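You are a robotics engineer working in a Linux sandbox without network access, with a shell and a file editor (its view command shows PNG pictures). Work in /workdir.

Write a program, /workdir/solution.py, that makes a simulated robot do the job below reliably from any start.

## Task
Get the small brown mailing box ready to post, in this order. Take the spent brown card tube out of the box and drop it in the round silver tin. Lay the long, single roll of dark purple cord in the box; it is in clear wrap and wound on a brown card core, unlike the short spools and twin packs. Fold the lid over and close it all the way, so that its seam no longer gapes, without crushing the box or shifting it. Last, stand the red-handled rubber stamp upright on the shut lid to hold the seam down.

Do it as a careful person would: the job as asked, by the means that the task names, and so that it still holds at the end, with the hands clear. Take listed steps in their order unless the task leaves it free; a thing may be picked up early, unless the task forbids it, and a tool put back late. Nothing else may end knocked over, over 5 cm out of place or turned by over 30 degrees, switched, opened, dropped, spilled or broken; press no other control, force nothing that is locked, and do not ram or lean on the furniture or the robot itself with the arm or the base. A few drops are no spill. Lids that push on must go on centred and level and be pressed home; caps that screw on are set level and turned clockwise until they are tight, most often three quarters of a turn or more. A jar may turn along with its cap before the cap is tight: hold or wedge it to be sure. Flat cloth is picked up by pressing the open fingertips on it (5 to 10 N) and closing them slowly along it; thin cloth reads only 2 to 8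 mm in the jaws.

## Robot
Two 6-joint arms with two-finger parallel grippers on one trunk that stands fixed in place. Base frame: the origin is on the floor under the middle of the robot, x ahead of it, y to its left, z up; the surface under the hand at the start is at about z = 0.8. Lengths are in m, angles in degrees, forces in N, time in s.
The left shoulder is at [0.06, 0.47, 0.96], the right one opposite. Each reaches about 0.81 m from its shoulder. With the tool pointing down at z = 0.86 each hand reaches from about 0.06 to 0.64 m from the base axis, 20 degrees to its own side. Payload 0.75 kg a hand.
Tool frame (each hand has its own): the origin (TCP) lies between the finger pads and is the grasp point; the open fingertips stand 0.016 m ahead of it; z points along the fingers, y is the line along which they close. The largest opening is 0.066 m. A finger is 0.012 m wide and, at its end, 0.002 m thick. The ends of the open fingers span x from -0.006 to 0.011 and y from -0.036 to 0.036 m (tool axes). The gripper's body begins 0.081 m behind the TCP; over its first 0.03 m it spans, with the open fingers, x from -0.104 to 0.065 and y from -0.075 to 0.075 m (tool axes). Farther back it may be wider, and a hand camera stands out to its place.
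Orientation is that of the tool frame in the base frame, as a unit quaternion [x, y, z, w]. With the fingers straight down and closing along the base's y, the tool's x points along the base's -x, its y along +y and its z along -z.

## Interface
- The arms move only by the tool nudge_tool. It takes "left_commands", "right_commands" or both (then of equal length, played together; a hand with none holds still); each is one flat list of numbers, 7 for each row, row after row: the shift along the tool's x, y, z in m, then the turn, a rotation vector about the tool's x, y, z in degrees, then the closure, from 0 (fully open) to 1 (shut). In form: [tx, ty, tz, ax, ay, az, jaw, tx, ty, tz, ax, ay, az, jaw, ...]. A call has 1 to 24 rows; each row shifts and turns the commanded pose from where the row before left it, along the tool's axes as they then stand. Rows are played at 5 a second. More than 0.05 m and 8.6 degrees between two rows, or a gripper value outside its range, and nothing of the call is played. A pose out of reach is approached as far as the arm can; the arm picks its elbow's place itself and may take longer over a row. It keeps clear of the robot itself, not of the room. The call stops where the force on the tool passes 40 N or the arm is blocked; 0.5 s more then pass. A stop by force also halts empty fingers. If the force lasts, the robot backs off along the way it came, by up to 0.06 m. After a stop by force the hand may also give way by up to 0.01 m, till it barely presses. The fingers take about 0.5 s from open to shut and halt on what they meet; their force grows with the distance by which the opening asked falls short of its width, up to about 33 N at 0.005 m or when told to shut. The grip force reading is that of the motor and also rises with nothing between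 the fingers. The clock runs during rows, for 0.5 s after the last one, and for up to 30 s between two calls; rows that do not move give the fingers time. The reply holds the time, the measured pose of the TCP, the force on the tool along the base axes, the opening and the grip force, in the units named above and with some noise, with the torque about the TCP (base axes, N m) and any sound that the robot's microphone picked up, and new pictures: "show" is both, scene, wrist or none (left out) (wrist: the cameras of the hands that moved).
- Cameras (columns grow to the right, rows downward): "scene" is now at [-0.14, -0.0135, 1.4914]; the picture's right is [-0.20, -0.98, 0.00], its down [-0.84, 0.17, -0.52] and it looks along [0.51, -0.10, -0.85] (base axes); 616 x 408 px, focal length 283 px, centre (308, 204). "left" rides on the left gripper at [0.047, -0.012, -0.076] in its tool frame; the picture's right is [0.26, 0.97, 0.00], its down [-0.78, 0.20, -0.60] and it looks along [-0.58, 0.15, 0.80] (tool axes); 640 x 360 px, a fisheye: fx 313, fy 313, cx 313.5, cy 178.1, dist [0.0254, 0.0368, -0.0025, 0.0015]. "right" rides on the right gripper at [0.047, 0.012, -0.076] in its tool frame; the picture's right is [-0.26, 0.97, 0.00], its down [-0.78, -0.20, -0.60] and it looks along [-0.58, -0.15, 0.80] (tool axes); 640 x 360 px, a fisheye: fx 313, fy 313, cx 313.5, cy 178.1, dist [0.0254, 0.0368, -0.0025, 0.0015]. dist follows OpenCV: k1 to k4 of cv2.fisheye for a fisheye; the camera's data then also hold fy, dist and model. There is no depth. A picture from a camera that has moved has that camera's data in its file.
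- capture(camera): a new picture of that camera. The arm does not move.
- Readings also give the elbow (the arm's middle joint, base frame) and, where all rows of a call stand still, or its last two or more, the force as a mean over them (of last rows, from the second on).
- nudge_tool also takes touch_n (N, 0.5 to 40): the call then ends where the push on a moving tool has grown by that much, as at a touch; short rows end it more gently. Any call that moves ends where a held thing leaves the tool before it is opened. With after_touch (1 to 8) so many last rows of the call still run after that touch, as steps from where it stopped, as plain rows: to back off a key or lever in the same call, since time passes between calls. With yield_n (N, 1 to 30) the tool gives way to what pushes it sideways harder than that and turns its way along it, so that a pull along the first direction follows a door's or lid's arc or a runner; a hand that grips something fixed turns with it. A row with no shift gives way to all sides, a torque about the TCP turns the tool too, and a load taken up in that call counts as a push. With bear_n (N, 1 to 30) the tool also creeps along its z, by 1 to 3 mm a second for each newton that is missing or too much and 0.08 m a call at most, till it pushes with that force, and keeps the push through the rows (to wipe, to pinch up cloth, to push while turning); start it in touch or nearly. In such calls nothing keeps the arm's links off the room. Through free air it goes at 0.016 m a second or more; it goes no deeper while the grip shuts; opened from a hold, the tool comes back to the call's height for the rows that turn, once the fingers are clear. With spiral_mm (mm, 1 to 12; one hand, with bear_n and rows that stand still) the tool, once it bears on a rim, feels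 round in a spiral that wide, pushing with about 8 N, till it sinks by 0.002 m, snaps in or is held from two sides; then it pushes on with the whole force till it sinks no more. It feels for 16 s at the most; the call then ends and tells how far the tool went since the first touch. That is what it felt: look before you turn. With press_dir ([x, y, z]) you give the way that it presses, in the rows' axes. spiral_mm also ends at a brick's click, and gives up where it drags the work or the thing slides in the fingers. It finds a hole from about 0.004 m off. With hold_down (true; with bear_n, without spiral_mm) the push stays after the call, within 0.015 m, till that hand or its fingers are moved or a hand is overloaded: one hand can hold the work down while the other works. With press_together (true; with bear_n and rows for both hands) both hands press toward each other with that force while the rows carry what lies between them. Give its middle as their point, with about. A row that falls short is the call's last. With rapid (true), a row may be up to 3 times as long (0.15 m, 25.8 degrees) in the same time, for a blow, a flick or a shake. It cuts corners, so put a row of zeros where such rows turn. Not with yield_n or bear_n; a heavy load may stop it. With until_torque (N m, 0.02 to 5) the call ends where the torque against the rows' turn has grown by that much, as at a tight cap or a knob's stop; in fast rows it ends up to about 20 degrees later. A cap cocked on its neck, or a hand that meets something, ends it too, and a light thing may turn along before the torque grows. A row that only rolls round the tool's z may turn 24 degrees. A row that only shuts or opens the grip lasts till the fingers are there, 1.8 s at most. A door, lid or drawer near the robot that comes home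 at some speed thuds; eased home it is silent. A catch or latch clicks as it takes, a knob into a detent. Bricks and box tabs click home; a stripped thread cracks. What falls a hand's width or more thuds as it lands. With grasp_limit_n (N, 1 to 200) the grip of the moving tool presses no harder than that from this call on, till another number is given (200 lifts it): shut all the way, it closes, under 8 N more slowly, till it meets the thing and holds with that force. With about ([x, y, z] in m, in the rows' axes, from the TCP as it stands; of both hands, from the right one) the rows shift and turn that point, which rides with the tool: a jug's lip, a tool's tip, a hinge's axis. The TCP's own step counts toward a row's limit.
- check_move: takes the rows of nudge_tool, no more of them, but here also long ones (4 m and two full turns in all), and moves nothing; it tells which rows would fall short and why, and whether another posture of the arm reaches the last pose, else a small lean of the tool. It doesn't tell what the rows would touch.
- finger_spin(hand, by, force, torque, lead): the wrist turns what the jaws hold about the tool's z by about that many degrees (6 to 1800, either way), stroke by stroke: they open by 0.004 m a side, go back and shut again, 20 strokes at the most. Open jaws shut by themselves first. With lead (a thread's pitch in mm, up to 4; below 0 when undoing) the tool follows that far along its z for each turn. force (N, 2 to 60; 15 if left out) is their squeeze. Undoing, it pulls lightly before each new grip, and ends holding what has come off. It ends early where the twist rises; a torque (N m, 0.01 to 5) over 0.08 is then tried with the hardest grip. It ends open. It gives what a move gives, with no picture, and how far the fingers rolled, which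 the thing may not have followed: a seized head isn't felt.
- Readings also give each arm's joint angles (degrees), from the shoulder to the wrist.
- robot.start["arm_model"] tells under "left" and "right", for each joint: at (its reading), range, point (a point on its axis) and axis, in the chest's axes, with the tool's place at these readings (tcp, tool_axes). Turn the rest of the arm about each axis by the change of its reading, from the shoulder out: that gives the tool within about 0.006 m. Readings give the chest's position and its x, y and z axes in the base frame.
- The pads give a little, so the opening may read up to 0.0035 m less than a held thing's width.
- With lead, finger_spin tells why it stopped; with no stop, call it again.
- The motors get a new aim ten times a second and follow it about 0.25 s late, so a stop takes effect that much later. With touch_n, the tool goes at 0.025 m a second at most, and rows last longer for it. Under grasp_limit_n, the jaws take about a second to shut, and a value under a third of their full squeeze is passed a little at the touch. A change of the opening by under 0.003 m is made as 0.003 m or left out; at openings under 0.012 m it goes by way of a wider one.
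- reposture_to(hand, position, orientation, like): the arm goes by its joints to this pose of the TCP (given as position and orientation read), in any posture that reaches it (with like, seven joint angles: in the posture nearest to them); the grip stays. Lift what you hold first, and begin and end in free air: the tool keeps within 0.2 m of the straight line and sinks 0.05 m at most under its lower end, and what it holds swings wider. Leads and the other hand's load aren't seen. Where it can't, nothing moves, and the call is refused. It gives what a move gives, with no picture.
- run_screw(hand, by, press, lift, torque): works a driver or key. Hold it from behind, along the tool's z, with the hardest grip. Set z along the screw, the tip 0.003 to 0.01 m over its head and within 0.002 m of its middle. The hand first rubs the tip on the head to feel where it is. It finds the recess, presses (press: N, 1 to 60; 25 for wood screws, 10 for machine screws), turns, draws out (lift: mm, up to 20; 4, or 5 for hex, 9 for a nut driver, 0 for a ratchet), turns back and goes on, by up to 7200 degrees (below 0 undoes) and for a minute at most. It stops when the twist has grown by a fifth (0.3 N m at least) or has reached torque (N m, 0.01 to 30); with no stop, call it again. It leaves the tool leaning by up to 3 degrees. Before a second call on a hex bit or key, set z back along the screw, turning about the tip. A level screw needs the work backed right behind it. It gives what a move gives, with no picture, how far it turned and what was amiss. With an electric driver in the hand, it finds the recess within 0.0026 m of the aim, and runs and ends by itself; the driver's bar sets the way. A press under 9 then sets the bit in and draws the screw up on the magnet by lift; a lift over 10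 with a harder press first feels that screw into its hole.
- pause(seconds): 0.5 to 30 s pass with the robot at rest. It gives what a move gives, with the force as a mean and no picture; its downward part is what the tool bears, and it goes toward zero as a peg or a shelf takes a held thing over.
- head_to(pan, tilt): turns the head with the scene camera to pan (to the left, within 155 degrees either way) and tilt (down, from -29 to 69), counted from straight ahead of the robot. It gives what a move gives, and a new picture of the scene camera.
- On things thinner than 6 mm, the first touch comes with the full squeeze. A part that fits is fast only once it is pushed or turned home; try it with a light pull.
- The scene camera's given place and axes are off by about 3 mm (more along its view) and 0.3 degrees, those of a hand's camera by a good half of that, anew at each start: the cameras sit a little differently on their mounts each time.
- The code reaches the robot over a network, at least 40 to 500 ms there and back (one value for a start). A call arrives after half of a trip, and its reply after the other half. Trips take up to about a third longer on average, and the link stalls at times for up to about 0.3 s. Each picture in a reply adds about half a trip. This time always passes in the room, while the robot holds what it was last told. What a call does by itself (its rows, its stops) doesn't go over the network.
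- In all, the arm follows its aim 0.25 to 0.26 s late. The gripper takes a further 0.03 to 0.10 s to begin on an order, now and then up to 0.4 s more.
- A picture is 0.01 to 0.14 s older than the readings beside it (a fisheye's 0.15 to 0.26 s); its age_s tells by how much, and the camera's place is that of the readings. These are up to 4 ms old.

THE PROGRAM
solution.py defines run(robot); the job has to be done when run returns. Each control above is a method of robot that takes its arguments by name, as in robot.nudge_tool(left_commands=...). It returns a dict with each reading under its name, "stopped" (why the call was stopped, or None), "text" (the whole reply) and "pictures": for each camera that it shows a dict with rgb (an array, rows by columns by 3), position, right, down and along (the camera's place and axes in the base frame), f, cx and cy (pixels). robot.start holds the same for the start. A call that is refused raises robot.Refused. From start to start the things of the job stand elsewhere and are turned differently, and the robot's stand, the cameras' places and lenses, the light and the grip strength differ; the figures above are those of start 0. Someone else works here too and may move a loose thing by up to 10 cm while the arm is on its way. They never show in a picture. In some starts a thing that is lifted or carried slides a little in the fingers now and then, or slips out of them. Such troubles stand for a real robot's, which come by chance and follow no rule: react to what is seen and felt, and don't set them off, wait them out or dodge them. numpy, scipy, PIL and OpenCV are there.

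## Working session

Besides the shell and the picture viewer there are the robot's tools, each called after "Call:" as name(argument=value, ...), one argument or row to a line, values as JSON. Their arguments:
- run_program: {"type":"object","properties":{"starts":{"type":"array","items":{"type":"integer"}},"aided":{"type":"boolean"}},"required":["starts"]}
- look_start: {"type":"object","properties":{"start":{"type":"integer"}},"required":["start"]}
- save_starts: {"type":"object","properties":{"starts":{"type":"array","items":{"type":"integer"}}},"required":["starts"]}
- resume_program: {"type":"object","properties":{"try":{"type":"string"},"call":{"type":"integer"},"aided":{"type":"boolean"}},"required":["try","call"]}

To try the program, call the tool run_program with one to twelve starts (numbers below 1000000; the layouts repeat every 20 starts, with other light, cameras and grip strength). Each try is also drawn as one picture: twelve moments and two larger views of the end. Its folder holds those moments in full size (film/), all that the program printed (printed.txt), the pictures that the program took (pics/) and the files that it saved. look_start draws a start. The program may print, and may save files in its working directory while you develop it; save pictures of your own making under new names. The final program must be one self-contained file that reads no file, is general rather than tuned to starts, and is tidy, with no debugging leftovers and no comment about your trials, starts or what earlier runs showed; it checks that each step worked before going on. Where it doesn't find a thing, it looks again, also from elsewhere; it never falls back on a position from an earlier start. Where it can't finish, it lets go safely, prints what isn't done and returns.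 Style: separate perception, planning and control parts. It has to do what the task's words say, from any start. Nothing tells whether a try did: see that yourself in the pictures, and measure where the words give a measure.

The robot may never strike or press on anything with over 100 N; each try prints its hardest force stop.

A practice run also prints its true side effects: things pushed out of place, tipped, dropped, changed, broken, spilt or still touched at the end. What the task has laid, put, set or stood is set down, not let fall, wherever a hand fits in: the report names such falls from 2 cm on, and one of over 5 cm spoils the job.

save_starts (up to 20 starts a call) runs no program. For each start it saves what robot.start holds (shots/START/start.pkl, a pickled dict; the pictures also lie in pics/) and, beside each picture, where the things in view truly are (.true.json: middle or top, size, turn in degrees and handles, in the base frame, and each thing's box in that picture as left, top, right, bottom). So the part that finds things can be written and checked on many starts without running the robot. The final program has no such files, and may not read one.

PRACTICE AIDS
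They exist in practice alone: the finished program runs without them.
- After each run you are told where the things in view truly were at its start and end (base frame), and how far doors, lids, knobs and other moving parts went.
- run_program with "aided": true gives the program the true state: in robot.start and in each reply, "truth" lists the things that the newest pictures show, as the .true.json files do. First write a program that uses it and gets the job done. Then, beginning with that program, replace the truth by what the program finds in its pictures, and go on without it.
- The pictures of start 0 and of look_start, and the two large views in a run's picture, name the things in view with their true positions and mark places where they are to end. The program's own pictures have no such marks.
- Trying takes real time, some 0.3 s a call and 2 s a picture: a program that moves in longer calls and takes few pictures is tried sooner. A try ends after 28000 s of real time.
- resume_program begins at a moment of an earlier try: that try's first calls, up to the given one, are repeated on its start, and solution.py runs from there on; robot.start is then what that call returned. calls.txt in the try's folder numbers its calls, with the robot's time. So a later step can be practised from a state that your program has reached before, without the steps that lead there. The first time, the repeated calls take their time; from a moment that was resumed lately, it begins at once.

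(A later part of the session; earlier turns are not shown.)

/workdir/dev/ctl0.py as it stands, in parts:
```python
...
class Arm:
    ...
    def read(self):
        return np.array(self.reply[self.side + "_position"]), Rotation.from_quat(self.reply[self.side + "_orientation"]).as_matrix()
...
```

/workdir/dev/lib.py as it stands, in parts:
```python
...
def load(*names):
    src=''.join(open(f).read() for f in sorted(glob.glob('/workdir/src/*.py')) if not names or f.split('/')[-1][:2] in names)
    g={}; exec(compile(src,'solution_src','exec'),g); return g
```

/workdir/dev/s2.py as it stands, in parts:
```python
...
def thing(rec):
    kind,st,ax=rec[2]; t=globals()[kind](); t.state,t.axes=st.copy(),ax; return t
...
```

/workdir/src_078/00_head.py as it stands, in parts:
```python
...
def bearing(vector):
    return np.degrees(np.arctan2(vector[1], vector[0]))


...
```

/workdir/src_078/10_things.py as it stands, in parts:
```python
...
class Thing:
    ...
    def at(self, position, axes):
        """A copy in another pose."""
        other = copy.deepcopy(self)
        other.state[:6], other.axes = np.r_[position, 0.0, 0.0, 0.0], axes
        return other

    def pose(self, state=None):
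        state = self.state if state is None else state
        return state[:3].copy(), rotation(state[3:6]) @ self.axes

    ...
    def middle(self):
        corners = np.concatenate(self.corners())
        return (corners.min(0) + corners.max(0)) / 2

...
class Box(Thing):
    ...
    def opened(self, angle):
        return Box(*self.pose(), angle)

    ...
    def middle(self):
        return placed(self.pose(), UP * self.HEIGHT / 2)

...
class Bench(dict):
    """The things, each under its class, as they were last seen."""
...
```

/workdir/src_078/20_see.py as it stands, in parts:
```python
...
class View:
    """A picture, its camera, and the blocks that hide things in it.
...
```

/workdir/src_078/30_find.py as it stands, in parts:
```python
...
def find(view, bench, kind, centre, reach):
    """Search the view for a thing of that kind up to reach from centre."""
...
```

View /workdir/runs/079_start378/film.png

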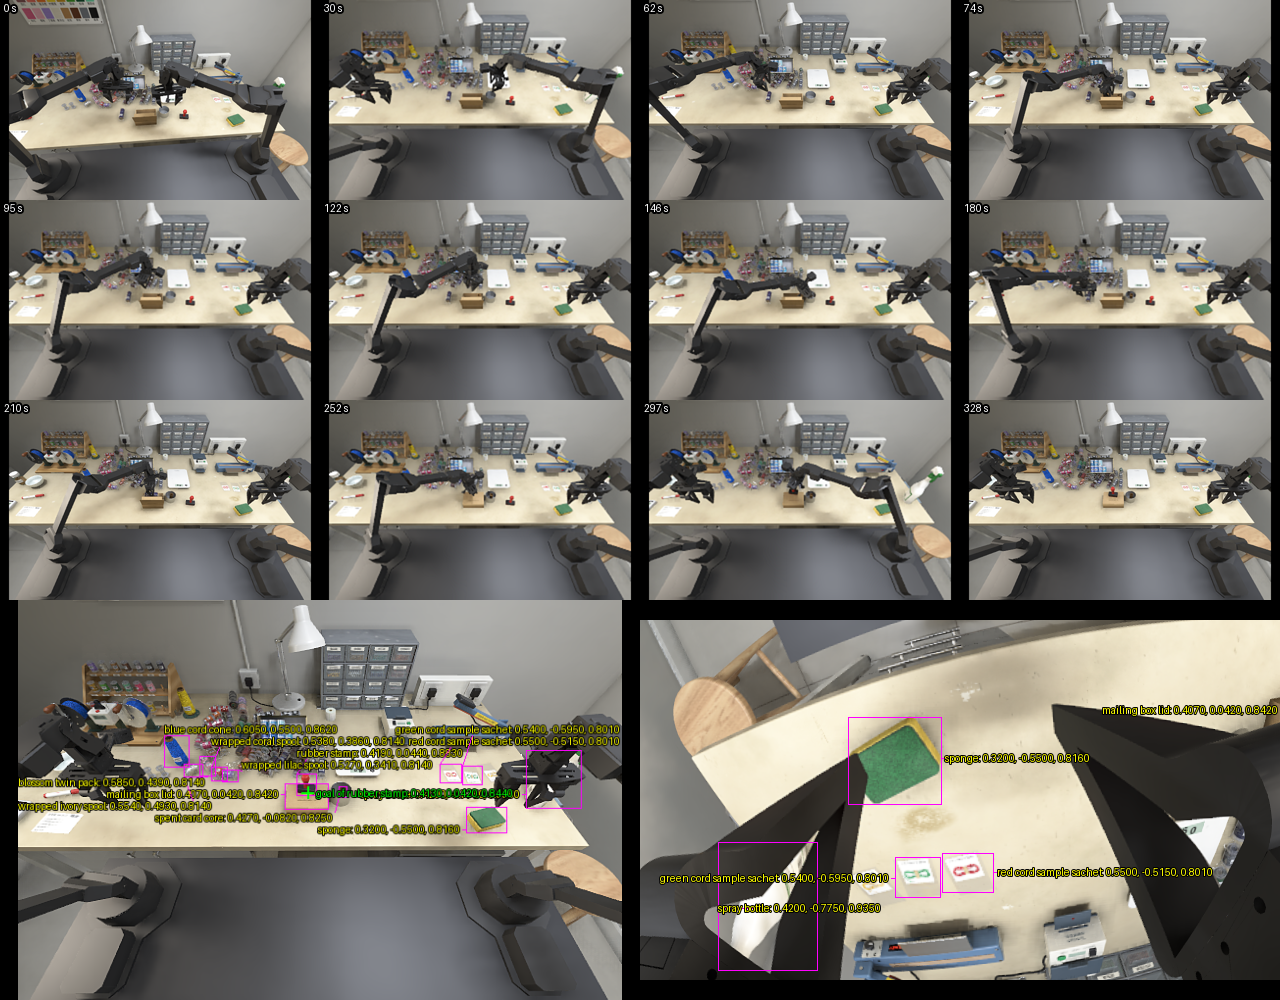

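```bash
cd /workdir; cmp solution.py dev/final_v4.py.txt && echo "solution = final v4"; ls dev; cat dev/mq.py; ls runs/079_start378/pics | grep png | tr '\n' ' '; cat src/30_find.py
```

```text
solution = final v4
ad.py
aim.sh
an2.py
an3.py
aud.py
base.py
bx.py
c.sh
common.py
ctl0.py
drop.py
drop2.py
drop3.py
drops.py
e1.py
e2.py
e3.py
e4.py
e5.py
e6.py
ed.py
efit.py
exp1.py
exp10.py
exp11.py
exp12.py
exp2.py
exp3.py
exp4.py
exp5.py
exp6.py
exp7.py
exp8.py
exp9.py
f1.py
f2.py
f3.py
f4.py
f5.py
f6.py
f7.py
f8.py
fin.py
final_v1.py.txt
final_v2.py.txt
final_v3.py.txt
final_v4.py.txt
fing.py
from_roll.py
g1.py
g2.py
g3.py
g4.py
g5.py
g6.py
held.py
hist.py
k1.py
k2.py
k3.py
kin.py
l1.py
lib.py
ls.py
m.png
m2.png
m354a.png
m354b.png
m72.png
mk.sh
mm.py
mont.py
mq.py
n1.py
n10.py
n11.py
n12.py
n13.py
n2.py
n3.py
n4.py
n5.py
n6.py
n7.py
n8.py
n9.py
o.sh
off.py
only_roll.py
p1.py
p2.py
q1.py
q10.py
q11.py
q12.py
q13.py
q14.py
q15.py
q16.py
q2.py
q3.py
q4.py
q5.py
q6.py
q7.py
q8.py
q9.py
r1.py
r2.py
r3.py
rec.py
ref.pkl
refind.py
replay.py
rf.py
s1.py
s2.py
s3.py
s4.py
s5.py
shape.py
sk.py
src_tilt
swing.py
t1.py
t10.py
t11.py
t12.py
t13.py
t2.py
t3.py
t4.pkl
t4.py
t5.py
t6.py
t7.pkl
t7.py
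t8.py
t9.py
tab.py
trace.py
truecam.py
truestart.py
truth.py
twist.py
v.py
w1.py
w2.py
w3.py
w4.py
import sys,cv2,numpy as np,glob
d=sys.argv[1]; ims=[]
for n in sys.argv[2:]:
    p=glob.glob(f'/workdir/runs/{d}/pics/{int(n):03d}_*.png')[0]
    im=cv2.resize(cv2.imread(p)[:,120:520],(350,315),interpolation=cv2.INTER_AREA); cv2.putText(im,p[-14:],(3,14),0,0.5,(0,0,255),1); ims.append(im)
while len(ims)%4: ims.append(ims[0]*0)
cv2.imwrite('/workdir/dev/m.png',np.vstack([np.hstack(ims[i:i+4]) for i in range(0,len(ims),4)]))
000_left.png 000_right.png 000_scene.png 004_scene.png 008_right.png 009_scene.png 011_right.png 017_left.png 018_scene.png 022_left.png 023_scene.png 024_scene.png 027_left.png 030_left.png 035_left.png 041_scene.png 042_scene.png 045_left.png 049_left.png 058_left.png 065_scene.png 066_scene.png 069_left.png 072_left.png 074_left.png 094_left.png 095_scene.png 105_left.png 116_left.png 117_scene.png 118_scene.png 121_right.png 124_right.png 131_right.png 132_scene.png 140_right.png # How sure the sighting is (from 0 to 1), the thing as seen, and the view's error that goes with it.
Sighting = namedtuple("Sighting", "rating thing error")


def likeness(view, thing):
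    """How well, from 0 to 1, the thing's hues show within its outline and stay within it."""
    if not thing.HUES:
        return 1.0
    outside = np.ones_like(view.open)
    cv2.fillConvexPoly(outside, view.hull(np.concatenate(thing.corners())), 0)
    gaps = cv2.distanceTransform(outside, cv2.DIST_L2, 3) / view.pixels_per_metre(thing.middle())
    inner, outer = (view.logs[zone & (view.open > 0)] for zone in (gaps < 0.001, (0.003 < gaps) & (gaps < 0.022)))
    if min(len(inner), len(outer)) < 10:
        return 0.0
    around = np.median(outer[outer.sum(1) >= np.median(outer.sum(1))], axis=0)
    inner, outer = (((logs - around) @ np.transpose(thing.HUES)).min(1).clip(0, 1) for logs in (inner, outer))
    kept, spilt = (inner > 0.75).sum(), (outer > 0.75).sum()
    return np.percentile(inner, 85) * kept / (kept + 2 * spilt + 1)


def likely_poses(view, bench, thing, places, stances):
    """Yield the thing in distinct poses, on the places and in the stances, the best scoring first."""
    eye, axes = view.camera()
    places = places[(unit(places - eye) @ axes[:, 2] > 0.5) & view.sees(view.project(places + 0.015 * UP))]
    size = 0.22 * (eye[2] - TABLE)
    cells = np.unique(np.round(places / [size, size, 0.01]), axis=0, return_inverse=True)[1].ravel()
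    rated = []
    for group in (places[cells == cell] for cell in np.unique(cells)):
        middle = group.mean(0)
        step = thing.STEP * view.pixels_per_metre(middle)
        for height, axes in stances:
            trial = thing.at(middle + height * UP, axes)
            shifts = view.project(trial.middle() + group - middle) - view.project(trial.middle())
            scores = Outline(view, trial, 2 * step).scores(view, shifts, 0.7 + 0.8 * step)
            rated.append((scores.max(), trial.at(group[scores.argmax()] + height * UP, axes)))
    best = []
    for _, trial in sorted(rated, key=lambda rating: -rating[0]):
        if bench.admits(trial) and all(np.linalg.norm(trial.middle() - other.middle()) > 0.015
                                       or abs(trial.axes[:, 2] @ other.axes[:, 2]) < 0.93 for other in best):
            best.append(trial)
            yield trial


def best_sighting(sightings):
    return max(sightings, key=lambda sighting: sighting.rating, default=Sighting(0.0, None, None))


def find(view, bench, kind, centre, reach):
    """Search the view for a thing of that kind up to reach from centre."""
    thing = bench.get(kind) or kind(centre)
    view = view.suited_to(thing, bench.others(kind))
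    places = np.insert(grid(reach, kind.STEP) + centre[:2], 2, TABLE, axis=1)
    places = places[(WORK_AREA[0] < places[:, :2]).all(1) & (places[:, :2] < WORK_AREA[1]).all(1)]
    places[:, 2] = bench.floor(places, kind)
    by_walls = places[bench.wall_gaps(places) < 0.035]
    trials = [(trial, perched) for perched, options in enumerate(((places, kind.STANCES), (by_walls, kind.PERCHES)))
              for trial in itertools.islice(likely_poses(view, bench, thing, *options), 7)]
    settled = kind in bench and not issubclass(kind, Portable)
    if settled:
        trials.append((thing.at(*thing.pose()), False))
    error, sightings = view.error, []
    for trial, perched in trials:
        view.error, trial.spread = error, np.array(kind.SPREAD)
        trial.spread[2:5] += perched * np.array([0.002, 4, 4])
        rating = Fit(view, trial).refine() * likeness(view, trial) * bench.admits(trial)
        (x, y, z), shown = trial.middle(), exposure(view, trial)
        rating *= min(1, 0.2 + 1.3 * shown)
        if x > STOCK_LINE - 0.015:      # only its whole outline tells a thing from the spools there
            rating *= shown ** 2
        away = np.hypot(x - centre[0], y - centre[1])
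        surprise = (0.3 * away + settled * min(8 * away, 0.07) + 4 * max(0, x - STOCK_LINE)
                    + 0.05 * abs(trial.axes[2, 2] - thing.axes[2, 2]) + perched * 3 * (z - TABLE - 0.01))
        sightings.append(Sighting(rating - surprise, trial, view.error))
    return best_sighting(sightings)


def align(view, bench, kind, reach, rolls=(0,)):
    """Find the hand's error from a thing that is taken to be in its place.

    The thing may seem to lie up to reach off, and the hand may be rolled by any of rolls.
    """
    view = view.suited_to(bench[kind], bench.others(kind))
    error, sightings = view.error, []
    for roll in rolls:
        view.error, trial = error, copy.deepcopy(bench[kind])
        trial.spread = np.array([0.001, 0.001, 0, 0, 0, 1, 8])[:len(trial.state)]
        fit = Fit(view, trial)
        view.error = error + np.eye(6)[5] * roll
        fit.slide(reach)
        sightings.append(Sighting(fit.refine(), trial, view.error))
    return best_sighting(sightings)


def read_label(view, roll):
    """The roll, which is known to lie flat if the label makes the top of one end brighter than the other."""
    position, axis = roll.pose()[0], roll.pose()[1][:, 2]
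    for end, shift in itertools.product((axis, -axis), (0, 0.005, 0.01)):
        side = unit(np.cross(end, UP))
        roll = roll.at(position, np.c_[np.cross(side, end), side, end])
        pixels = [view.project(placed(moved(roll.pose(), shift * end), patch))
                  for patch in (Roll.LABEL, Roll.LABEL_RIM, Roll.LABEL * [1, 1, -1])]
        label, rim, cord = (view.sample(view.logs, patch)[:, 1] for patch in pixels)
        label, rim = np.percentile(label, 40) - np.median(cord), np.percentile(rim, 65) - np.median(cord)
        roll.flat = bool(view.sees(np.concatenate(pixels)).mean() > 0.9 and label > 0.43)
        roll.drooping = bool(roll.flat and rim < 0.7 * label)
        if roll.flat:
            break
    return roll


def find_in_hand(view, load):
    """Fit the load, whose pose is given in the tool frame, to its hand's view; it may or may not have slid."""
    view, sightings = view.from_tool().suited_to(load), []
    for pitch, (shift, freedom) in itertools.product(load.PITCHES, ((0, 0.25), (0, 1), (-0.015, 1), (0.015, 1))):
        trial = load.at(*chained((np.array([shift, 0, 0]), rotation([0, pitch, 0])), load.pose()))
        trial.spread = np.array([0.008 * freedom, 0.002, 0.004, 2, 6 * freedom, 4])
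        fit = Fit(view, trial)
        fit.slide(0.006 * freedom)
        rating = fit.refine() * likeness(view, trial)
        surprise = degrees_between(trial.pose()[1], load.pose()[1]) / 300
        sightings.append(Sighting(rating - surprise - 4 * np.linalg.norm(trial.middle() - load.middle()), trial, None))
    return best_sighting(sightings)
```

View /workdir/dev/m.png

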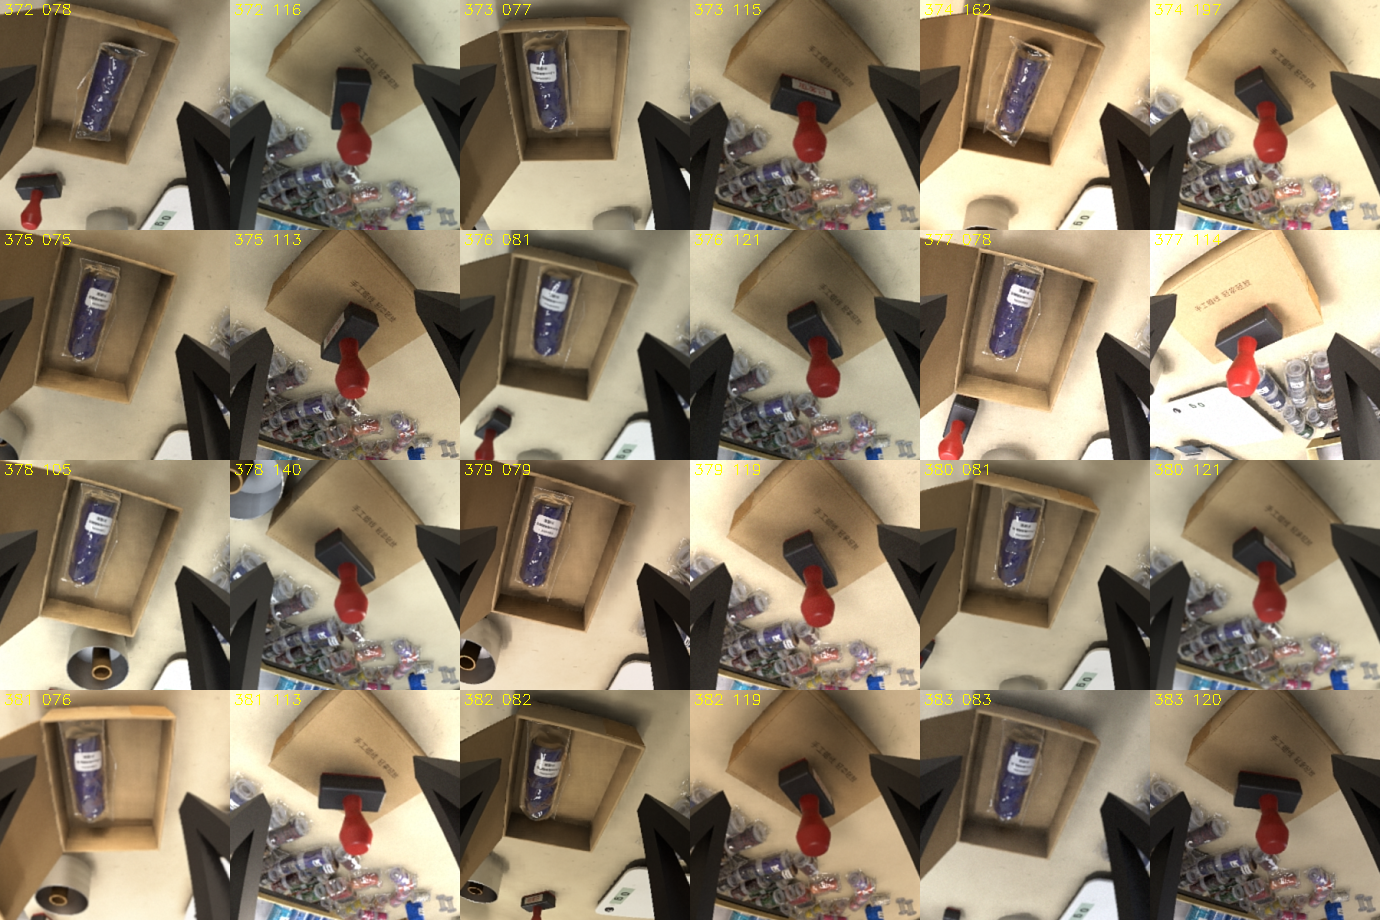

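```bash
cd /workdir/dev; cat bx.py | head -40; cat > bxs.py <<'EOF'
import sys,glob,json,cv2,numpy as np,importlib.util
spec=importlib.util.spec_from_loader('s',None); S=importlib.util.module_from_spec(spec); exec(open('/workdir/dev/final_v4.py.txt').read(),S.__dict__)
for run in sys.argv[1:]:
    print(run); bench=S.Bench(); first=None
    for p in sorted(glob.glob(f'/workdir/runs/{run}/pics/*_scene.png'))[1:]:
        d=json.load(open(p[:-4]+'.json')); 
        d['rgb']=cv2.imread(p)[:,:,::-1].copy()
        v=S.View(d)
        best=None
        for ang in (110,0):
            b=S.Bench()
            if first is not None: b[S.Box]=first.opened(ang)
            elif ang==0: continue
            s=S.find(v,b,S.Box,first.middle() if first is not None else np.array([0.39,0.03,0.8]),0.02 if first is not None else 0.12)
            if best is None or s.rating>best.rating: best=s
        if first is None: first=best.thing.at(*best.thing.pose())
        print('  ',p[-13:-10],'r%.2f'%best.rating,np.round((best.thing.pose()[0]-first.pose()[0])[:2]*1000,1),'yaw %.1f lid %.0f'%(S.bearing(best.thing.pose()[1][:,0]),best.thing.angle))
EOF
python3 bxs.py 079_start378 079_start374 079_start381; python3 mq.py 079_start378 11 22 27 30 35 45 49 58 69 72 74 94
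```

```text
from v import *
for r in sys.argv[1:]:
    log=getlog(r); last=None; out=[]
    for i,s in enumerate(log):
        for t in s.get('truth',[]):
            if t['name']=='kraft mailing box':
                c=np.r_[np.array(t['centre'])*1e3,t['yaw']]
                if last is None or abs(c-last).max()>1.5: out.append('%d:%s'%(i,c.round().astype(int).tolist())); last=c
    print(r,' '.join(out))
079_start378
   004 r0.95 [0. 0.] yaw -0.3 lid 111
   009 r0.89 [-0.4 -0.4] yaw 0.1 lid 112
   018 r0.94 [-0.2 -0. ] yaw -0.2 lid 112
   023 r0.78 [0.5 0.4] yaw -0.1 lid 112
   024 r0.80 [0.4 0.5] yaw 0.2 lid -5
   041 r0.84 [ 0.4 -2.5] yaw 0.4 lid 112
   042 r0.88 [ 0.5 -1.9] yaw 0.9 lid 112
   065 r0.85 [ 2.3 -5.6] yaw -0.2 lid -4
   066 r0.85 [ 2.3 -5.6] yaw -0.2 lid -4
   095 r0.70 [ 3.4 -4.3] yaw 0.8 lid 112
   117 r0.91 [ 8.8 -8.5] yaw 0.2 lid 0
   118 r0.89 [ 9.  -8.3] yaw 0.3 lid 0
   132 r0.70 [ 8.6 -8. ] yaw 0.4 lid -0
079_start374
   004 r0.86 [0. 0.] yaw 0.7 lid 110
   008 r0.84 [ 0.5 -1.8] yaw 0.6 lid -3
   029 r0.80 [-0.3 -0.5] yaw 0.6 lid -3
   030 r0.80 [-0.3 -0.5] yaw 0.6 lid -3
   038 r0.82 [ 0.3 -0. ] yaw 0.7 lid 110
   045 r0.86 [ 0.5 -0.9] yaw 0.6 lid 97
   046 r0.85 [ 0.4 -0.1] yaw 0.7 lid 111
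   077 r0.87 [ 0.5 -1. ] yaw 0.8 lid 97
   078 r0.87 [ 0.5 -1. ] yaw 0.8 lid 97
   106 r0.87 [ 0.5 -0.9] yaw 0.8 lid 97
   107 r0.87 [ 0.5 -0.8] yaw 0.6 lid 97
   133 r0.83 [ 0.6 -0.8] yaw 0.7 lid -3
   134 r0.87 [ 0.6 -0.9] yaw 0.7 lid 97
   155 r0.92 [-0.1 -0.2] yaw 0.7 lid 110
   175 r0.79 [10.4 -2.3] yaw 0.7 lid -1
   176 r0.81 [10.5 -2.2] yaw 0.6 lid -1
079_start381
   004 r0.77 [0. 0.] yaw -0.0 lid 111
   008 r0.83 [ 0.1 -0.5] yaw -0.5 lid -4
   029 r0.89 [-0.4 -0.6] yaw -0.2 lid 111
   030 r0.86 [-0.2 -0.5] yaw -0.0 lid -4
   039 r0.83 [ 0.  -0.3] yaw -0.3 lid -4
   066 r0.69 [ 0.6 -0.4] yaw -0.3 lid 111
   072 r0.79 [ 2.  -0.5] yaw 0.1 lid -4
   073 r0.80 [ 2.  -0.5] yaw 0.1 lid -3
   090 r0.81 [5.4 1.2] yaw 0.1 lid 0
   091 r0.77 [5.2 1.3] yaw 0.0 lid 1
```

View /workdir/dev/m.png

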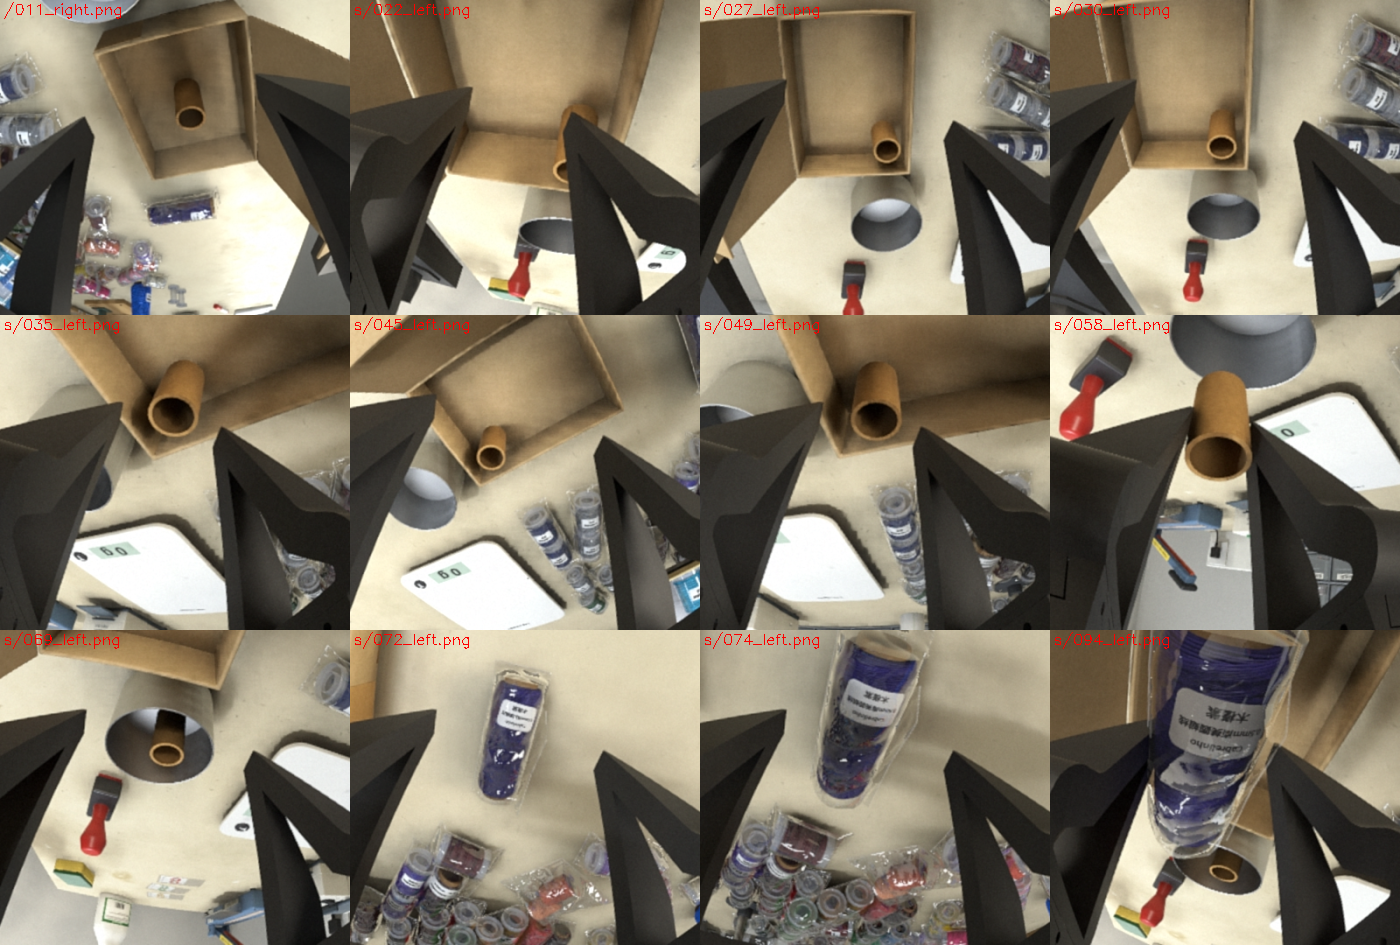

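```bash
cd /workdir; cat src/50_control.py; grep -n "def plan_fold" -B45 -A45 src/40_plan.py | tail -100
```

```text
# ======================================================================== control


class Slipped(Exception):
    """The load has left the fingers."""


class Arm:
    """One arm, moved by the true pose of its tool; load is what it holds, in the tool frame.

    Each joint has to be led by its PLAY in the way that it moves; sag is what it falls short by
    beyond that, and offsets are what the pictures show its reading to be off by.
    """

    PLAY = np.array([0.15, 0.4, 0.48, 0.22, 0.25, 0.2])
    OPEN = 0.066

    def __init__(self, robot, side):
        self.robot, self.side, self.reply = robot, side, robot.start
        self.load, self.taken_at = None, 0.0      # and the opening at which the fingers met it
        self.kinematics = Kinematics(robot.start, side)
        self.offsets, self.sag, self.way = np.zeros(6), np.zeros(6), np.zeros(6)
        self.aim = self.kinematics.joints(self.reading())
        self.jaw = float(np.clip(1 - self.width() / self.OPEN, 0, 1))
        self.home = np.array([0.22, np.copysign(0.45, self.kinematics.shoulder[1]), 1.05]), attitude(0)

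    def width(self):
        return self.reply[f"{self.side}_width"]

    def reading(self):
        return (np.array(self.reply[f"{self.side}_position"]),
                Rotation.from_quat(self.reply[f"{self.side}_orientation"]).as_matrix())

    def joints(self):
        return self.kinematics.joints(self.reading()) + self.offsets

    def pose(self):
        return self.kinematics.pose(self.joints())

    def placed_load(self):
        """The load in the base frame."""
        return self.load.at(*chained(self.pose(), self.load.pose()))

    def holds(self, thing):
        return thing.WIDTHS[0] < self.width() < thing.WIDTHS[1]

    def twisted(self):
        """Whether a roll that was taken lying flat has turned in the fingers, so that its pose is unknown."""
        least = max(self.taken_at - 0.0025, Roll.ON_EDGE)
        return isinstance(self.load, Roll) and self.load.flat and self.width() < least

    def lead(self, pose):
        """How far the aim has to be ahead of the joints; the shoulder's load and friction grow with the reach."""
        reach = np.linalg.norm((backed(pose, self.kinematics.hand)[0] - self.kinematics.shoulder)[:2])
        return self.sag + self.PLAY * self.way + np.eye(6)[1] * (0.9 - reach * (3.2 - 1.6 * self.way[1]))

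    def sinking_way(self):
        """The way in which each joint moves as the tool sinks."""
        return np.clip((self.kinematics.joints(moved(self.pose(), -0.005 * UP)) - self.joints()) / 0.15, -1, 1)

    def play(self, rows, **options):
        """Play one call; returns whether it ran to its end."""
        commands = {f"{self.side}_commands": np.ravel([[*row, self.jaw] for row in rows]).astype(float).tolist()}
        width = self.width()
        self.reply = self.robot.nudge_tool(**commands, **{"show": "none", **options})
        stopped = self.reply["stopped"]
        if stopped or "bear_n" in options:      # the robot has shifted the aim itself
            self.aim, self.sag = self.kinematics.joints(self.reading()), np.zeros(6)
        if "bear_n" in options and not stopped:
            self.way = self.sinking_way()
            self.aim = self.aim + self.lead(self.pose())
        if self.load and (stopped or self.width() < width - 0.001):      # the load may still be sliding
            self.reply = self.robot.pause(seconds=1.0)
        if self.load and not self.holds(self.load):
            raise Slipped
        return not stopped

    def wait(self, rows=1, **options):
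        return self.play(np.zeros((rows, 6)), **options)

    def follow(self, poses, free=True):
        """Go through the poses, a row each; returns whether nothing stopped it.

        At the end of a move through free air the arm learns its sag.
        """
        joints, aim, rows = self.joints(), self.kinematics.pose(self.aim), []
        for pose in poses:
            goal = self.kinematics.joints(pose)
            self.way = np.clip(self.way + (goal - joints) / 0.15, -1, 1)
            joints, self.aim = goal, goal - self.offsets + self.lead(pose)
            for position, axes in between(aim, self.kinematics.pose(self.aim), 0.049, 8.4):
                rows.append([*(position - aim[0]) @ aim[1], *rotation_vector(aim[1].T @ axes)])
                aim = position, axes
        if not all(self.play(rows[first:first + 24]) for first in range(0, len(rows), 24)):
            return False
        if free:
            self.sag = np.clip(self.sag + 0.7 * (joints - self.joints()), -2, 2)
        return True

    def go(self, pose, step=0.008, free=True):
        return self.follow(between(self.pose(), pose, step, 4), free)

    def distance(self, pose):
        return np.linalg.norm(self.pose()[0] - pose[0])

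    def settle(self, pose, tolerance=0.002):
        """Go to the pose, and make up for what the soft joints fall short by; give up if something is in the way."""
        sag = self.sag
        for _ in range(3):
            if self.distance(pose) < tolerance:
                break
            if not self.go(pose, 0.006) or self.distance(pose) > 0.009:
                self.sag = sag
                return False
        return True

    def feel_floor(self, floor):
        """Sink till a fingertip touches the floor, and correct the offsets by that; returns whether it did."""
        def gap():
            return self.pose()[0][2] + lowest_tip(self.pose()[1], self.width()) - floor

        self.bear_down(gap() + 0.012, 3)
        if gap() > 0.011:
            return False
        self.offsets = self.offsets + self.kinematics.joints(moved(self.pose(), -gap() * UP)) - self.joints()
        return True

    def rise(self, height, way=UP):
        return self.follow(self.kinematics.sweep(self.pose(), moved(self.pose(), height * way), 0.008))

    def bear_down(self, depth, force):
        """Take up the shoulder's play, sink by feel by little more than the depth, and press with the force."""
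        if self.way[1] < self.sinking_way()[1] - 0.2:
            self.way = self.sinking_way()
            self.follow([self.pose()], free=False)
        self.wait(min(int(depth / 0.0032) + 4, 24), bear_n=force, press_dir=(-self.pose()[1][2]).tolist())

    def sink(self, depth):
        """Let the load down by feel till it sinks no more, or has passed the depth."""
        bottom = self.pose()[0][2] - depth
        for _ in range(8):
            height = self.pose()[0][2]
            self.bear_down(max(height - bottom, 0.02), 3)
            if not bottom < self.pose()[0][2] < height - 0.002:
                break

    def push(self, shift):
        """Move slowly by the shift, with a fingertip against something."""
        self.go(moved(self.pose(), shift), 0.003, free=False)

    def grip(self, width, force=15.0):
        jaw = float(np.clip(1 - width / self.OPEN, 0, 1))
        if jaw != self.jaw:
            self.jaw = jaw
            self.wait(2, grasp_limit_n=force)

    def span(self):
        """How wide the load may be between the fingers once it rests."""
        return max(self.width(), self.load.WIDTH)

    def let_go(self):
        width, self.load = self.span() + self.load.SLACK, None
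        self.grip(width)

    def look(self, spread):
        """The view of the hand's camera, in which the joints' offsets may be off by the spread."""
        self.wait(show="wrist")
        picture = self.reply["pictures"][self.side]
        view = HandView(picture, self.kinematics, self.reading(), self.offsets, self.width())
        view.spread = spread
        return view


319-
320-def likely_pushes(bench, thing):
321-    """Spots behind the thing, each with the shift of a fingertip that takes it into the open; the best first."""
322-    balls, pushes = thing.balls(), []
323-    handy = bench[Box].middle()[0] + 0.02 if bench[Box].inset(balls).min() > 0 else 0.36
324-    tightest = min(bench.wall_gaps(balls).min(), thing.BALL) - 0.003
325-
326-    def openness(points):
327-        gaps = bench.wall_gaps(points).clip(0, 0.035) - 0.1 * abs(points[..., 0] - handy)
328-        return np.mean(gaps.mean(-1) + gaps.max(-1))
329-
330-    for way in lathe([(1, 0)], 24):
331-        tips = balls.mean(0) - np.outer(np.arange(0.004, 0.08, 0.001), way)
332-        spans = np.linalg.norm((balls - tips[:, None])[..., :2], axis=2) - thing.BALL
333-        tips[:, 2] = balls[spans.argmin(1), 2] + 0.4 * thing.BALL
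334-        last = np.argmax((spans.min(1) > 0.02) | (bench.wall_gaps(tips) < 0.0025))
335-        leeway = spans[last].min()
336-        stages = balls + np.multiply.outer([0.008, 0.018, 0.028], way)[:, None]
337-        shift = way * (leeway + 0.028)
338-        passage = bench.wall_gaps(np.linspace(tips[last], tips[last] + shift, 12))
339-        if bench.wall_gaps(stages).min() > tightest and passage.min() > min(passage[0], 0.012) - 0.0005:
340-            gain = openness(stages) - openness(balls)
341-            pushes.append((gain * max(leeway + 0.005, 0.0001), tips[last], shift))
342-    return [push[1:] for push in sorted(pushes, key=lambda push: -push[0])[:6]]
343-
344-
345-def plan_nudge(arms, bench, thing):
346-    """An arm, the pose in which its shut fingertips stand behind the thing, and their shift; or None."""
347-    room, points, options = Room(bench.blocks(type(thing))), hand_points(0), []
348-    points = points[points[:, 2] < 0.005]
349-    for rank, (tip, shift) in enumerate(likely_pushes(bench, thing)):
350-        poses = tip - ATTITUDES @ TIP, ATTITUDES
351-
352-        def surcharge(index):
353-            pose = poses[0][index] + 0.003 * unit(shift), ATTITUDES[index]      # the fingers may brush the wall
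354-            return room.risk([pose, backed(pose, HOVER / 2), backed(pose, HOVER), moved(pose, shift)], points)
355-
356-        for arm in arms:
357-            costs = (3 * rank + ODDNESS / 2 + 3 * abs(ATTITUDES[:, :, 0] @ unit(shift))
358-                     + arm.kinematics.strain(poses, backed(poses, HOVER)))
359-            options += [(cost, (arm, (poses[0][index], ATTITUDES[index]), shift))
360-                        for cost, index in ranked(costs, surcharge, 40)]
361-    return min(options, key=lambda option: option[0], default=(0, None))[1]
362-
363-
364:def plan_fold(arms, bench):
365-    """An arm, and the poses in which its shut fingertips push the lid over and ease it home."""
366-    box = bench[Box]
367-    angles = np.r_[np.arange(box.angle + 20, 12, -5), np.arange(10, -1, -0.6)]
368-    radii = np.interp(angles, (0, 90), (0.0855, 0.088))      # the fingertip rolls on the lid
369-    tips = np.array([placed(box.opened(angle).lid(), [radius, 0, 0.001]) for angle, radius in zip(angles, radii)])
370-    level = ANGLES[:, 2] == 0
371-    tools, points = ATTITUDES[level], hand_points(0)
372-    points = points[points[:, 2] < -0.035]
373-    stages = [(tip, Room(bench.blocks(Box) + box.opened(min(angle, box.angle)).blocks()))
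374-              for tip, angle in zip(tips[::3], angles[::3])]
375-
376-    def surcharge(index):
377-        tool = tools[index]
378-        return max(room.risk([(tip - tool @ TIP, tool)], points, 0.015) for tip, room in stages)
379-
380-    options = []
381-    for arm in arms:
382-        costs = ODDNESS[level] + arm.kinematics.strain(*((tip - tools @ TIP, tools) for tip, _ in stages))
383-        options += [(cost, arm, tools[index]) for cost, index in ranked(costs, surcharge, 30)]
384-    if not options:
385-        return None, []
386-    _, arm, tool = min(options, key=lambda option: option[0])
387-    return arm, [(tip - tool @ TIP, tool) for tip in tips]
388-
389-
```

```bash
cd /workdir/dev; cat trace.py rec.py from_roll.py c.sh; cat v.py | head -60; cat ls.py | head -40
```

```text
def _trace():
    import time
    def fmt(x):
        if isinstance(x, Sighting): return 'S(%.2f %s)' % (x.rating, fmt(x.thing))
        if isinstance(x, Transfer): return 'T(%.1f %s %s -> %s %s)' % (x.cost, x.arm and x.arm.side, fmt(x.grasp), fmt(x.release), fmt(x.goal.landmark))
        if isinstance(x, Box): return 'Box%s yaw %.1f lid %.1f' % (x.state[:2].round(4), rotation_vector(x.pose()[1])[2], x.angle)
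        if isinstance(x, Thing): return '%s%s z%s' % (type(x).__name__ + ('' if x.__class__ is not Roll else '^' if x.flat else '?'), x.pose()[0].round(4), x.pose()[1][:, 2].round(2))
        if isinstance(x, type): return x.__name__
        if isinstance(x, Arm): return x.side
        if isinstance(x, np.ndarray) and x.shape == (3, 3):
            a = Rotation.from_matrix(x @ np.diag([-1., 1, -1])).as_euler('ZYX', degrees=True); return '<%d,%d,%d>' % tuple(np.round(a * [1, -1, 1]))
        if isinstance(x, np.ndarray): return str(x.round(3))
        if isinstance(x, Goal): return ''
        if isinstance(x, tuple): return '(' + ' '.join(fmt(y) for y in x) + ')'
        if isinstance(x, (float, np.floating)): return '%.3f' % x
        return str(x) if isinstance(x, (bool, np.bool_, int, str, type(None))) else ''
    def wrap(owner, name, args=True):
        f = owner[name] if isinstance(owner, dict) else getattr(owner, name)
        def g(*a, **k):
            if name == 'find': before = ([(k.__name__, x.state.copy(), x.axes) for k, x in a[1].items()], a[2].__name__, a[3], a[4], a[0].error.copy(), a[0].spread)
            t = time.process_time(); r = f(*a, **k); extra = ''
            if name in ('find', 'align') and r.error is not None and isinstance(a[0], HandView): extra = ' d%s e%s' % (((a[0].tool(r.error)[0] - a[0].tool()[0]) * 1e3).round(0), r.error.round(1))
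            if name in ('find', 'align', 'find_in_hand'): REC.log[-1].setdefault('seen', []).append((name, r.rating, r.thing and (type(r.thing).__name__, r.thing.state, r.thing.axes), r.error))
            if name == 'find': REC.log[-1].setdefault('finds', []).append(before)
            if isinstance(a[0], Arm) and not isinstance(owner, dict): extra = ' at %s w%.3f F%s s%s' % (a[0].pose()[0].round(4), a[0].width(), np.round(a[0].reply[a[0].side + '_force']), a[0].sag.round(1))
            print(' %3d %s %s => %s%s %.0fs' % (len(REC.log) - 1, name, ' '.join(filter(None, map(fmt, a))) if args else '', fmt(r), extra, time.process_time() - t)); return r
        if isinstance(owner, dict): owner[name] = g
        else: setattr(owner, name, g)
    for n in ('find', 'align'): wrap(globals(), n, False)
    for n in ('find_in_hand', 'read_label'): wrap(globals(), n)
    for n in ('plan_move', 'plan_lift', 'plan_nudge'): wrap(globals(), n, False)
    for n in ('settle', 'bear_down', 'grip', 'rise', 'feel_floor', 'go'): wrap(Arm, n)
    for n in ('travel', 'pick', 'put', 'lower', 'note_slip', 'has_moved', 'put_aside', 'set_down', 'nudge', 'tip_over'): wrap(Job, n)
    play = Arm.play
    def p(self, rows, **o):
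        n = len(REC.log)
        try: return play(self, rows, **o)
        finally:
            s = REC.log[n]; snd = [l for l in s['text'].splitlines() if 'sound' in l.lower() or 'hear' in l.lower()]
            if s['stopped'] or snd: print('! %d %s %s' % (n, s['stopped'], snd))
    Arm.play = p
_trace()


class _Recorder:
    def __init__(self, robot):
        self._r = robot; self.start = robot.start; self.Refused = robot.Refused; self.log = []
        self._add('start', {}, robot.start)
    def _add(self, name, kw, s):
        d = {k: v for k, v in s.items() if k not in ('pictures',)}
        d['pictures'] = {c: dict(p) for c, p in s.get('pictures', {}).items()}
        d['call'] = (name, kw); self.log.append(d)
    def __getattr__(self, name):
        f = getattr(self._r, name)
        def g(**kw):
            assert len(self.log) < 330, 'too many calls'
            s = f(**kw); self._add(name, kw, s); return s
        return g
_run = run
def run(robot):
    import pickle, traceback
    np.set_printoptions(suppress=True, linewidth=200)
    r = _Recorder(robot); globals()['REC'] = r
    import io, contextlib
    buf = io.StringIO(); tb = None
    with contextlib.redirect_stdout(buf):
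        try: _run(r)
        except Exception: tb = traceback.format_exc()
    open('out.txt', 'w').write(buf.getvalue() + (tb or ''))
    print('\n'.join(l[:200] for l in buf.getvalue().splitlines() if not l.startswith(('left', 'right', ' ', '#')))[-900:])
    if tb: print(tb[-500:])
    pickle.dump(r.log, open('log.pkl', 'wb'))


# practice only: begin at the roll's step with the tube already in the tin and the roll somewhere in the box
def _only():
    init, survey = Job.__init__, Job.survey
    def i(self, robot):
        if 'arm_model' not in robot.start:
            import pickle
            robot.start['arm_model'] = pickle.load(open('/workdir/runs/073_start354/log.pkl', 'rb'))[0]['arm_model']
        init(self, robot)
        self.steps = self.steps[1:2]
    def s(self):
        for arm in self.arms: self.park(arm)
        view, middle = self.overview(), np.r_[WORK_AREA.mean(0), TABLE]
        for kind in (Box, Tin, Stamp): self.bench[kind] = find(view, self.bench, kind, middle, 1.0).thing
        self.bench[Tube] = Tube(self.bench[Tin].state[:3] + 0.025 * UP)
        self.bench[Roll] = Roll(self.bench[Box].middle(), turn("ZY", [90, 90]))
    Job.__init__, Job.survey = i, s
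_only()
#!/bin/bash
SKIP='go|travel|settle|rise|bear_down|feel_floor|find_in_hand|has_moved|grip \w+ 0.0[3-6][0-9]|note_slip|put_aside' bash /workdir/dev/o.sh "$@" | grep -v "find => S(.* Tin" | sed -E 's/ e\[[^]]*\]//; s/ [0-9]+s$//; s/ F\[.*//; s/; the commanded.*//; s/ d\[-?0 -?0 -?0\]//; s/pick (.) Roll .*\) /pick \1 /'
import sys,pickle,time; sys.path.insert(0,'/workdir/dev')
from lib import load; globals().update(load()); exec(open('/workdir/dev/truth.py').read())
np.set_printoptions(suppress=True,linewidth=200)
def reading(s,h): return np.array(s[h+'_position']),Rotation.from_quat(s[h+'_orientation']).as_matrix()
def hview(log,s,h,offsets=np.zeros(6)):
    v=HandView(s['pictures'][h],Kinematics(log[0],h),reading(s,h),np.array(offsets,float),s[h+'_width']); v.rgb=s['pictures'][h]['rgb']; return v
def draw(v,things,z=1.5,pts=(),text=''):
    im=cv2.resize(v.rgb[...,::-1],None,fx=z,fy=z,interpolation=cv2.INTER_CUBIC)
    dot=lambda q,c,r=3: cv2.circle(im,tuple(np.round(((q.clip(-999,9999)+.5)*z-.5)*4).astype(int)),r,c,-1,cv2.LINE_AA,2)
    for t in things:
        o=Outline(v,t,2 if v.fisheye is None else 4); sh=v.sees(o.pixels)
        for q,s_ in zip(o.pixels,sh): dot(q,(0,255,0) if s_ else (0,0,255))
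    for p in pts: dot(v.project(np.array(p)),(0,255,255),10)
    cv2.putText(im,text,(4,16),0,.55,(0,255,255),2)
    return im
def sheet(ims,c,f='/workdir/dev/m.png'):
    ims=list(ims); h=max(i.shape[0] for i in ims); w=max(i.shape[1] for i in ims)
    ims=[cv2.copyMakeBorder(i,0,h-i.shape[0],0,w-i.shape[1],0) for i in ims]
    while len(ims)%c: ims.append(ims[0]*0)
    cv2.imwrite(f,np.vstack([np.hstack(ims[i:i+c]) for i in range(0,len(ims),c)]))
def getlog(r): return pickle.load(open(f'/workdir/runs/{r}/log.pkl','rb'))
def calib(v,things,reach=36):
    best=None
    for roll in range(-8,9,4):
        v.error=np.r_[0.,0,0,0,0,roll]; v.spread=np.array([1.5,1.5,2,2,2,2.])
        sc=slide_onto(v,things[0],reach,priors_of(v,things[:1]))
        if best is None or sc>best[0]: best=(sc,v.error.copy())
    v.error=best[1]; pr=priors_of(v,things); pr[:6]=0; v.spread=np.array([1.5,1.5,2,2,2,4.])
    refine(v,things[:1],pr[:13],(10,8,5)); return refine(v,things,pr)
def sview(s):
    v=View(s['pictures']['scene']); v.rgb=s['pictures']['scene']['rgb']; return v
def alltruth(log,upto=None):
    T={}
    for s in log[::-1]: T=truths(s,T)
    if upto is not None:
        for s in log[:upto+1]: T=truths(s,T)
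    return T
SCENES=[('006_start0',3),('006_start1',3),('006_start2',3),('006_start5',3),('011_start3',4),('011_start8',4),('011_start17',4)]
KIND=dict(box=Box,tin=Tin,roll=Roll,stamp=Stamp,tube=Tube)
def benchof(T): return Bench({KIND[k]:t for k,t in T.items()})
def cal(log,c,h):
    v=hview(log,log[c],h); v.spread=np.array([1.5,1.5,2,2,2,4.]); return align(v,benchof(alltruth(log,c)),Box,.03,(-8,-4,0,4,8)).error
def seen(log,i,k=0,z=1.5,extra=()):
    s=log[i]; nm,r,(kind,st,ax),e=s['seen'][k]; t=globals()[kind](); t.state,t.axes=st,ax
    h=[c for c in s['pictures']][0]
    v=sview(s) if h=='scene' else hview(log,s,h)
    if nm=='find_in_hand': rgb=v.rgb; v=v.from_tool(); v.rgb=rgb
    else: v.error=e
    return draw(v,[t,*extra],z,text='%d %s %.2f'%(i,nm,r))
def ang(x): return '<%d,%d,%d>'%tuple(np.round(Rotation.from_matrix(x@np.diag([-1.,1,-1])).as_euler('ZYX',degrees=True)*[1,-1,1]))
def rowsof(log,i,h):
    p=reading(log[i-1],h); out=[]
    for r in np.reshape(log[i]['call'][1][h+'_commands'],(-1,7)): p=(p[0]+p[1]@r[:3],p[1]@rotation(r[3:6])); out.append(p)
    return out
from v import *
for r in sys.argv[1:]:
    log=getlog(r); o=[]
    for i,s in enumerate(log):
        for c in s['pictures']:
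            if c=='scene': o.append(f'{i}S')
            else: o.append(f"{i}{c[0].upper()}({','.join('%d'%(x*100) for x in s[c+'_position'])})" if c+'_position' in s else f'{i}{c}')
    print(r,' '.join(o))
```

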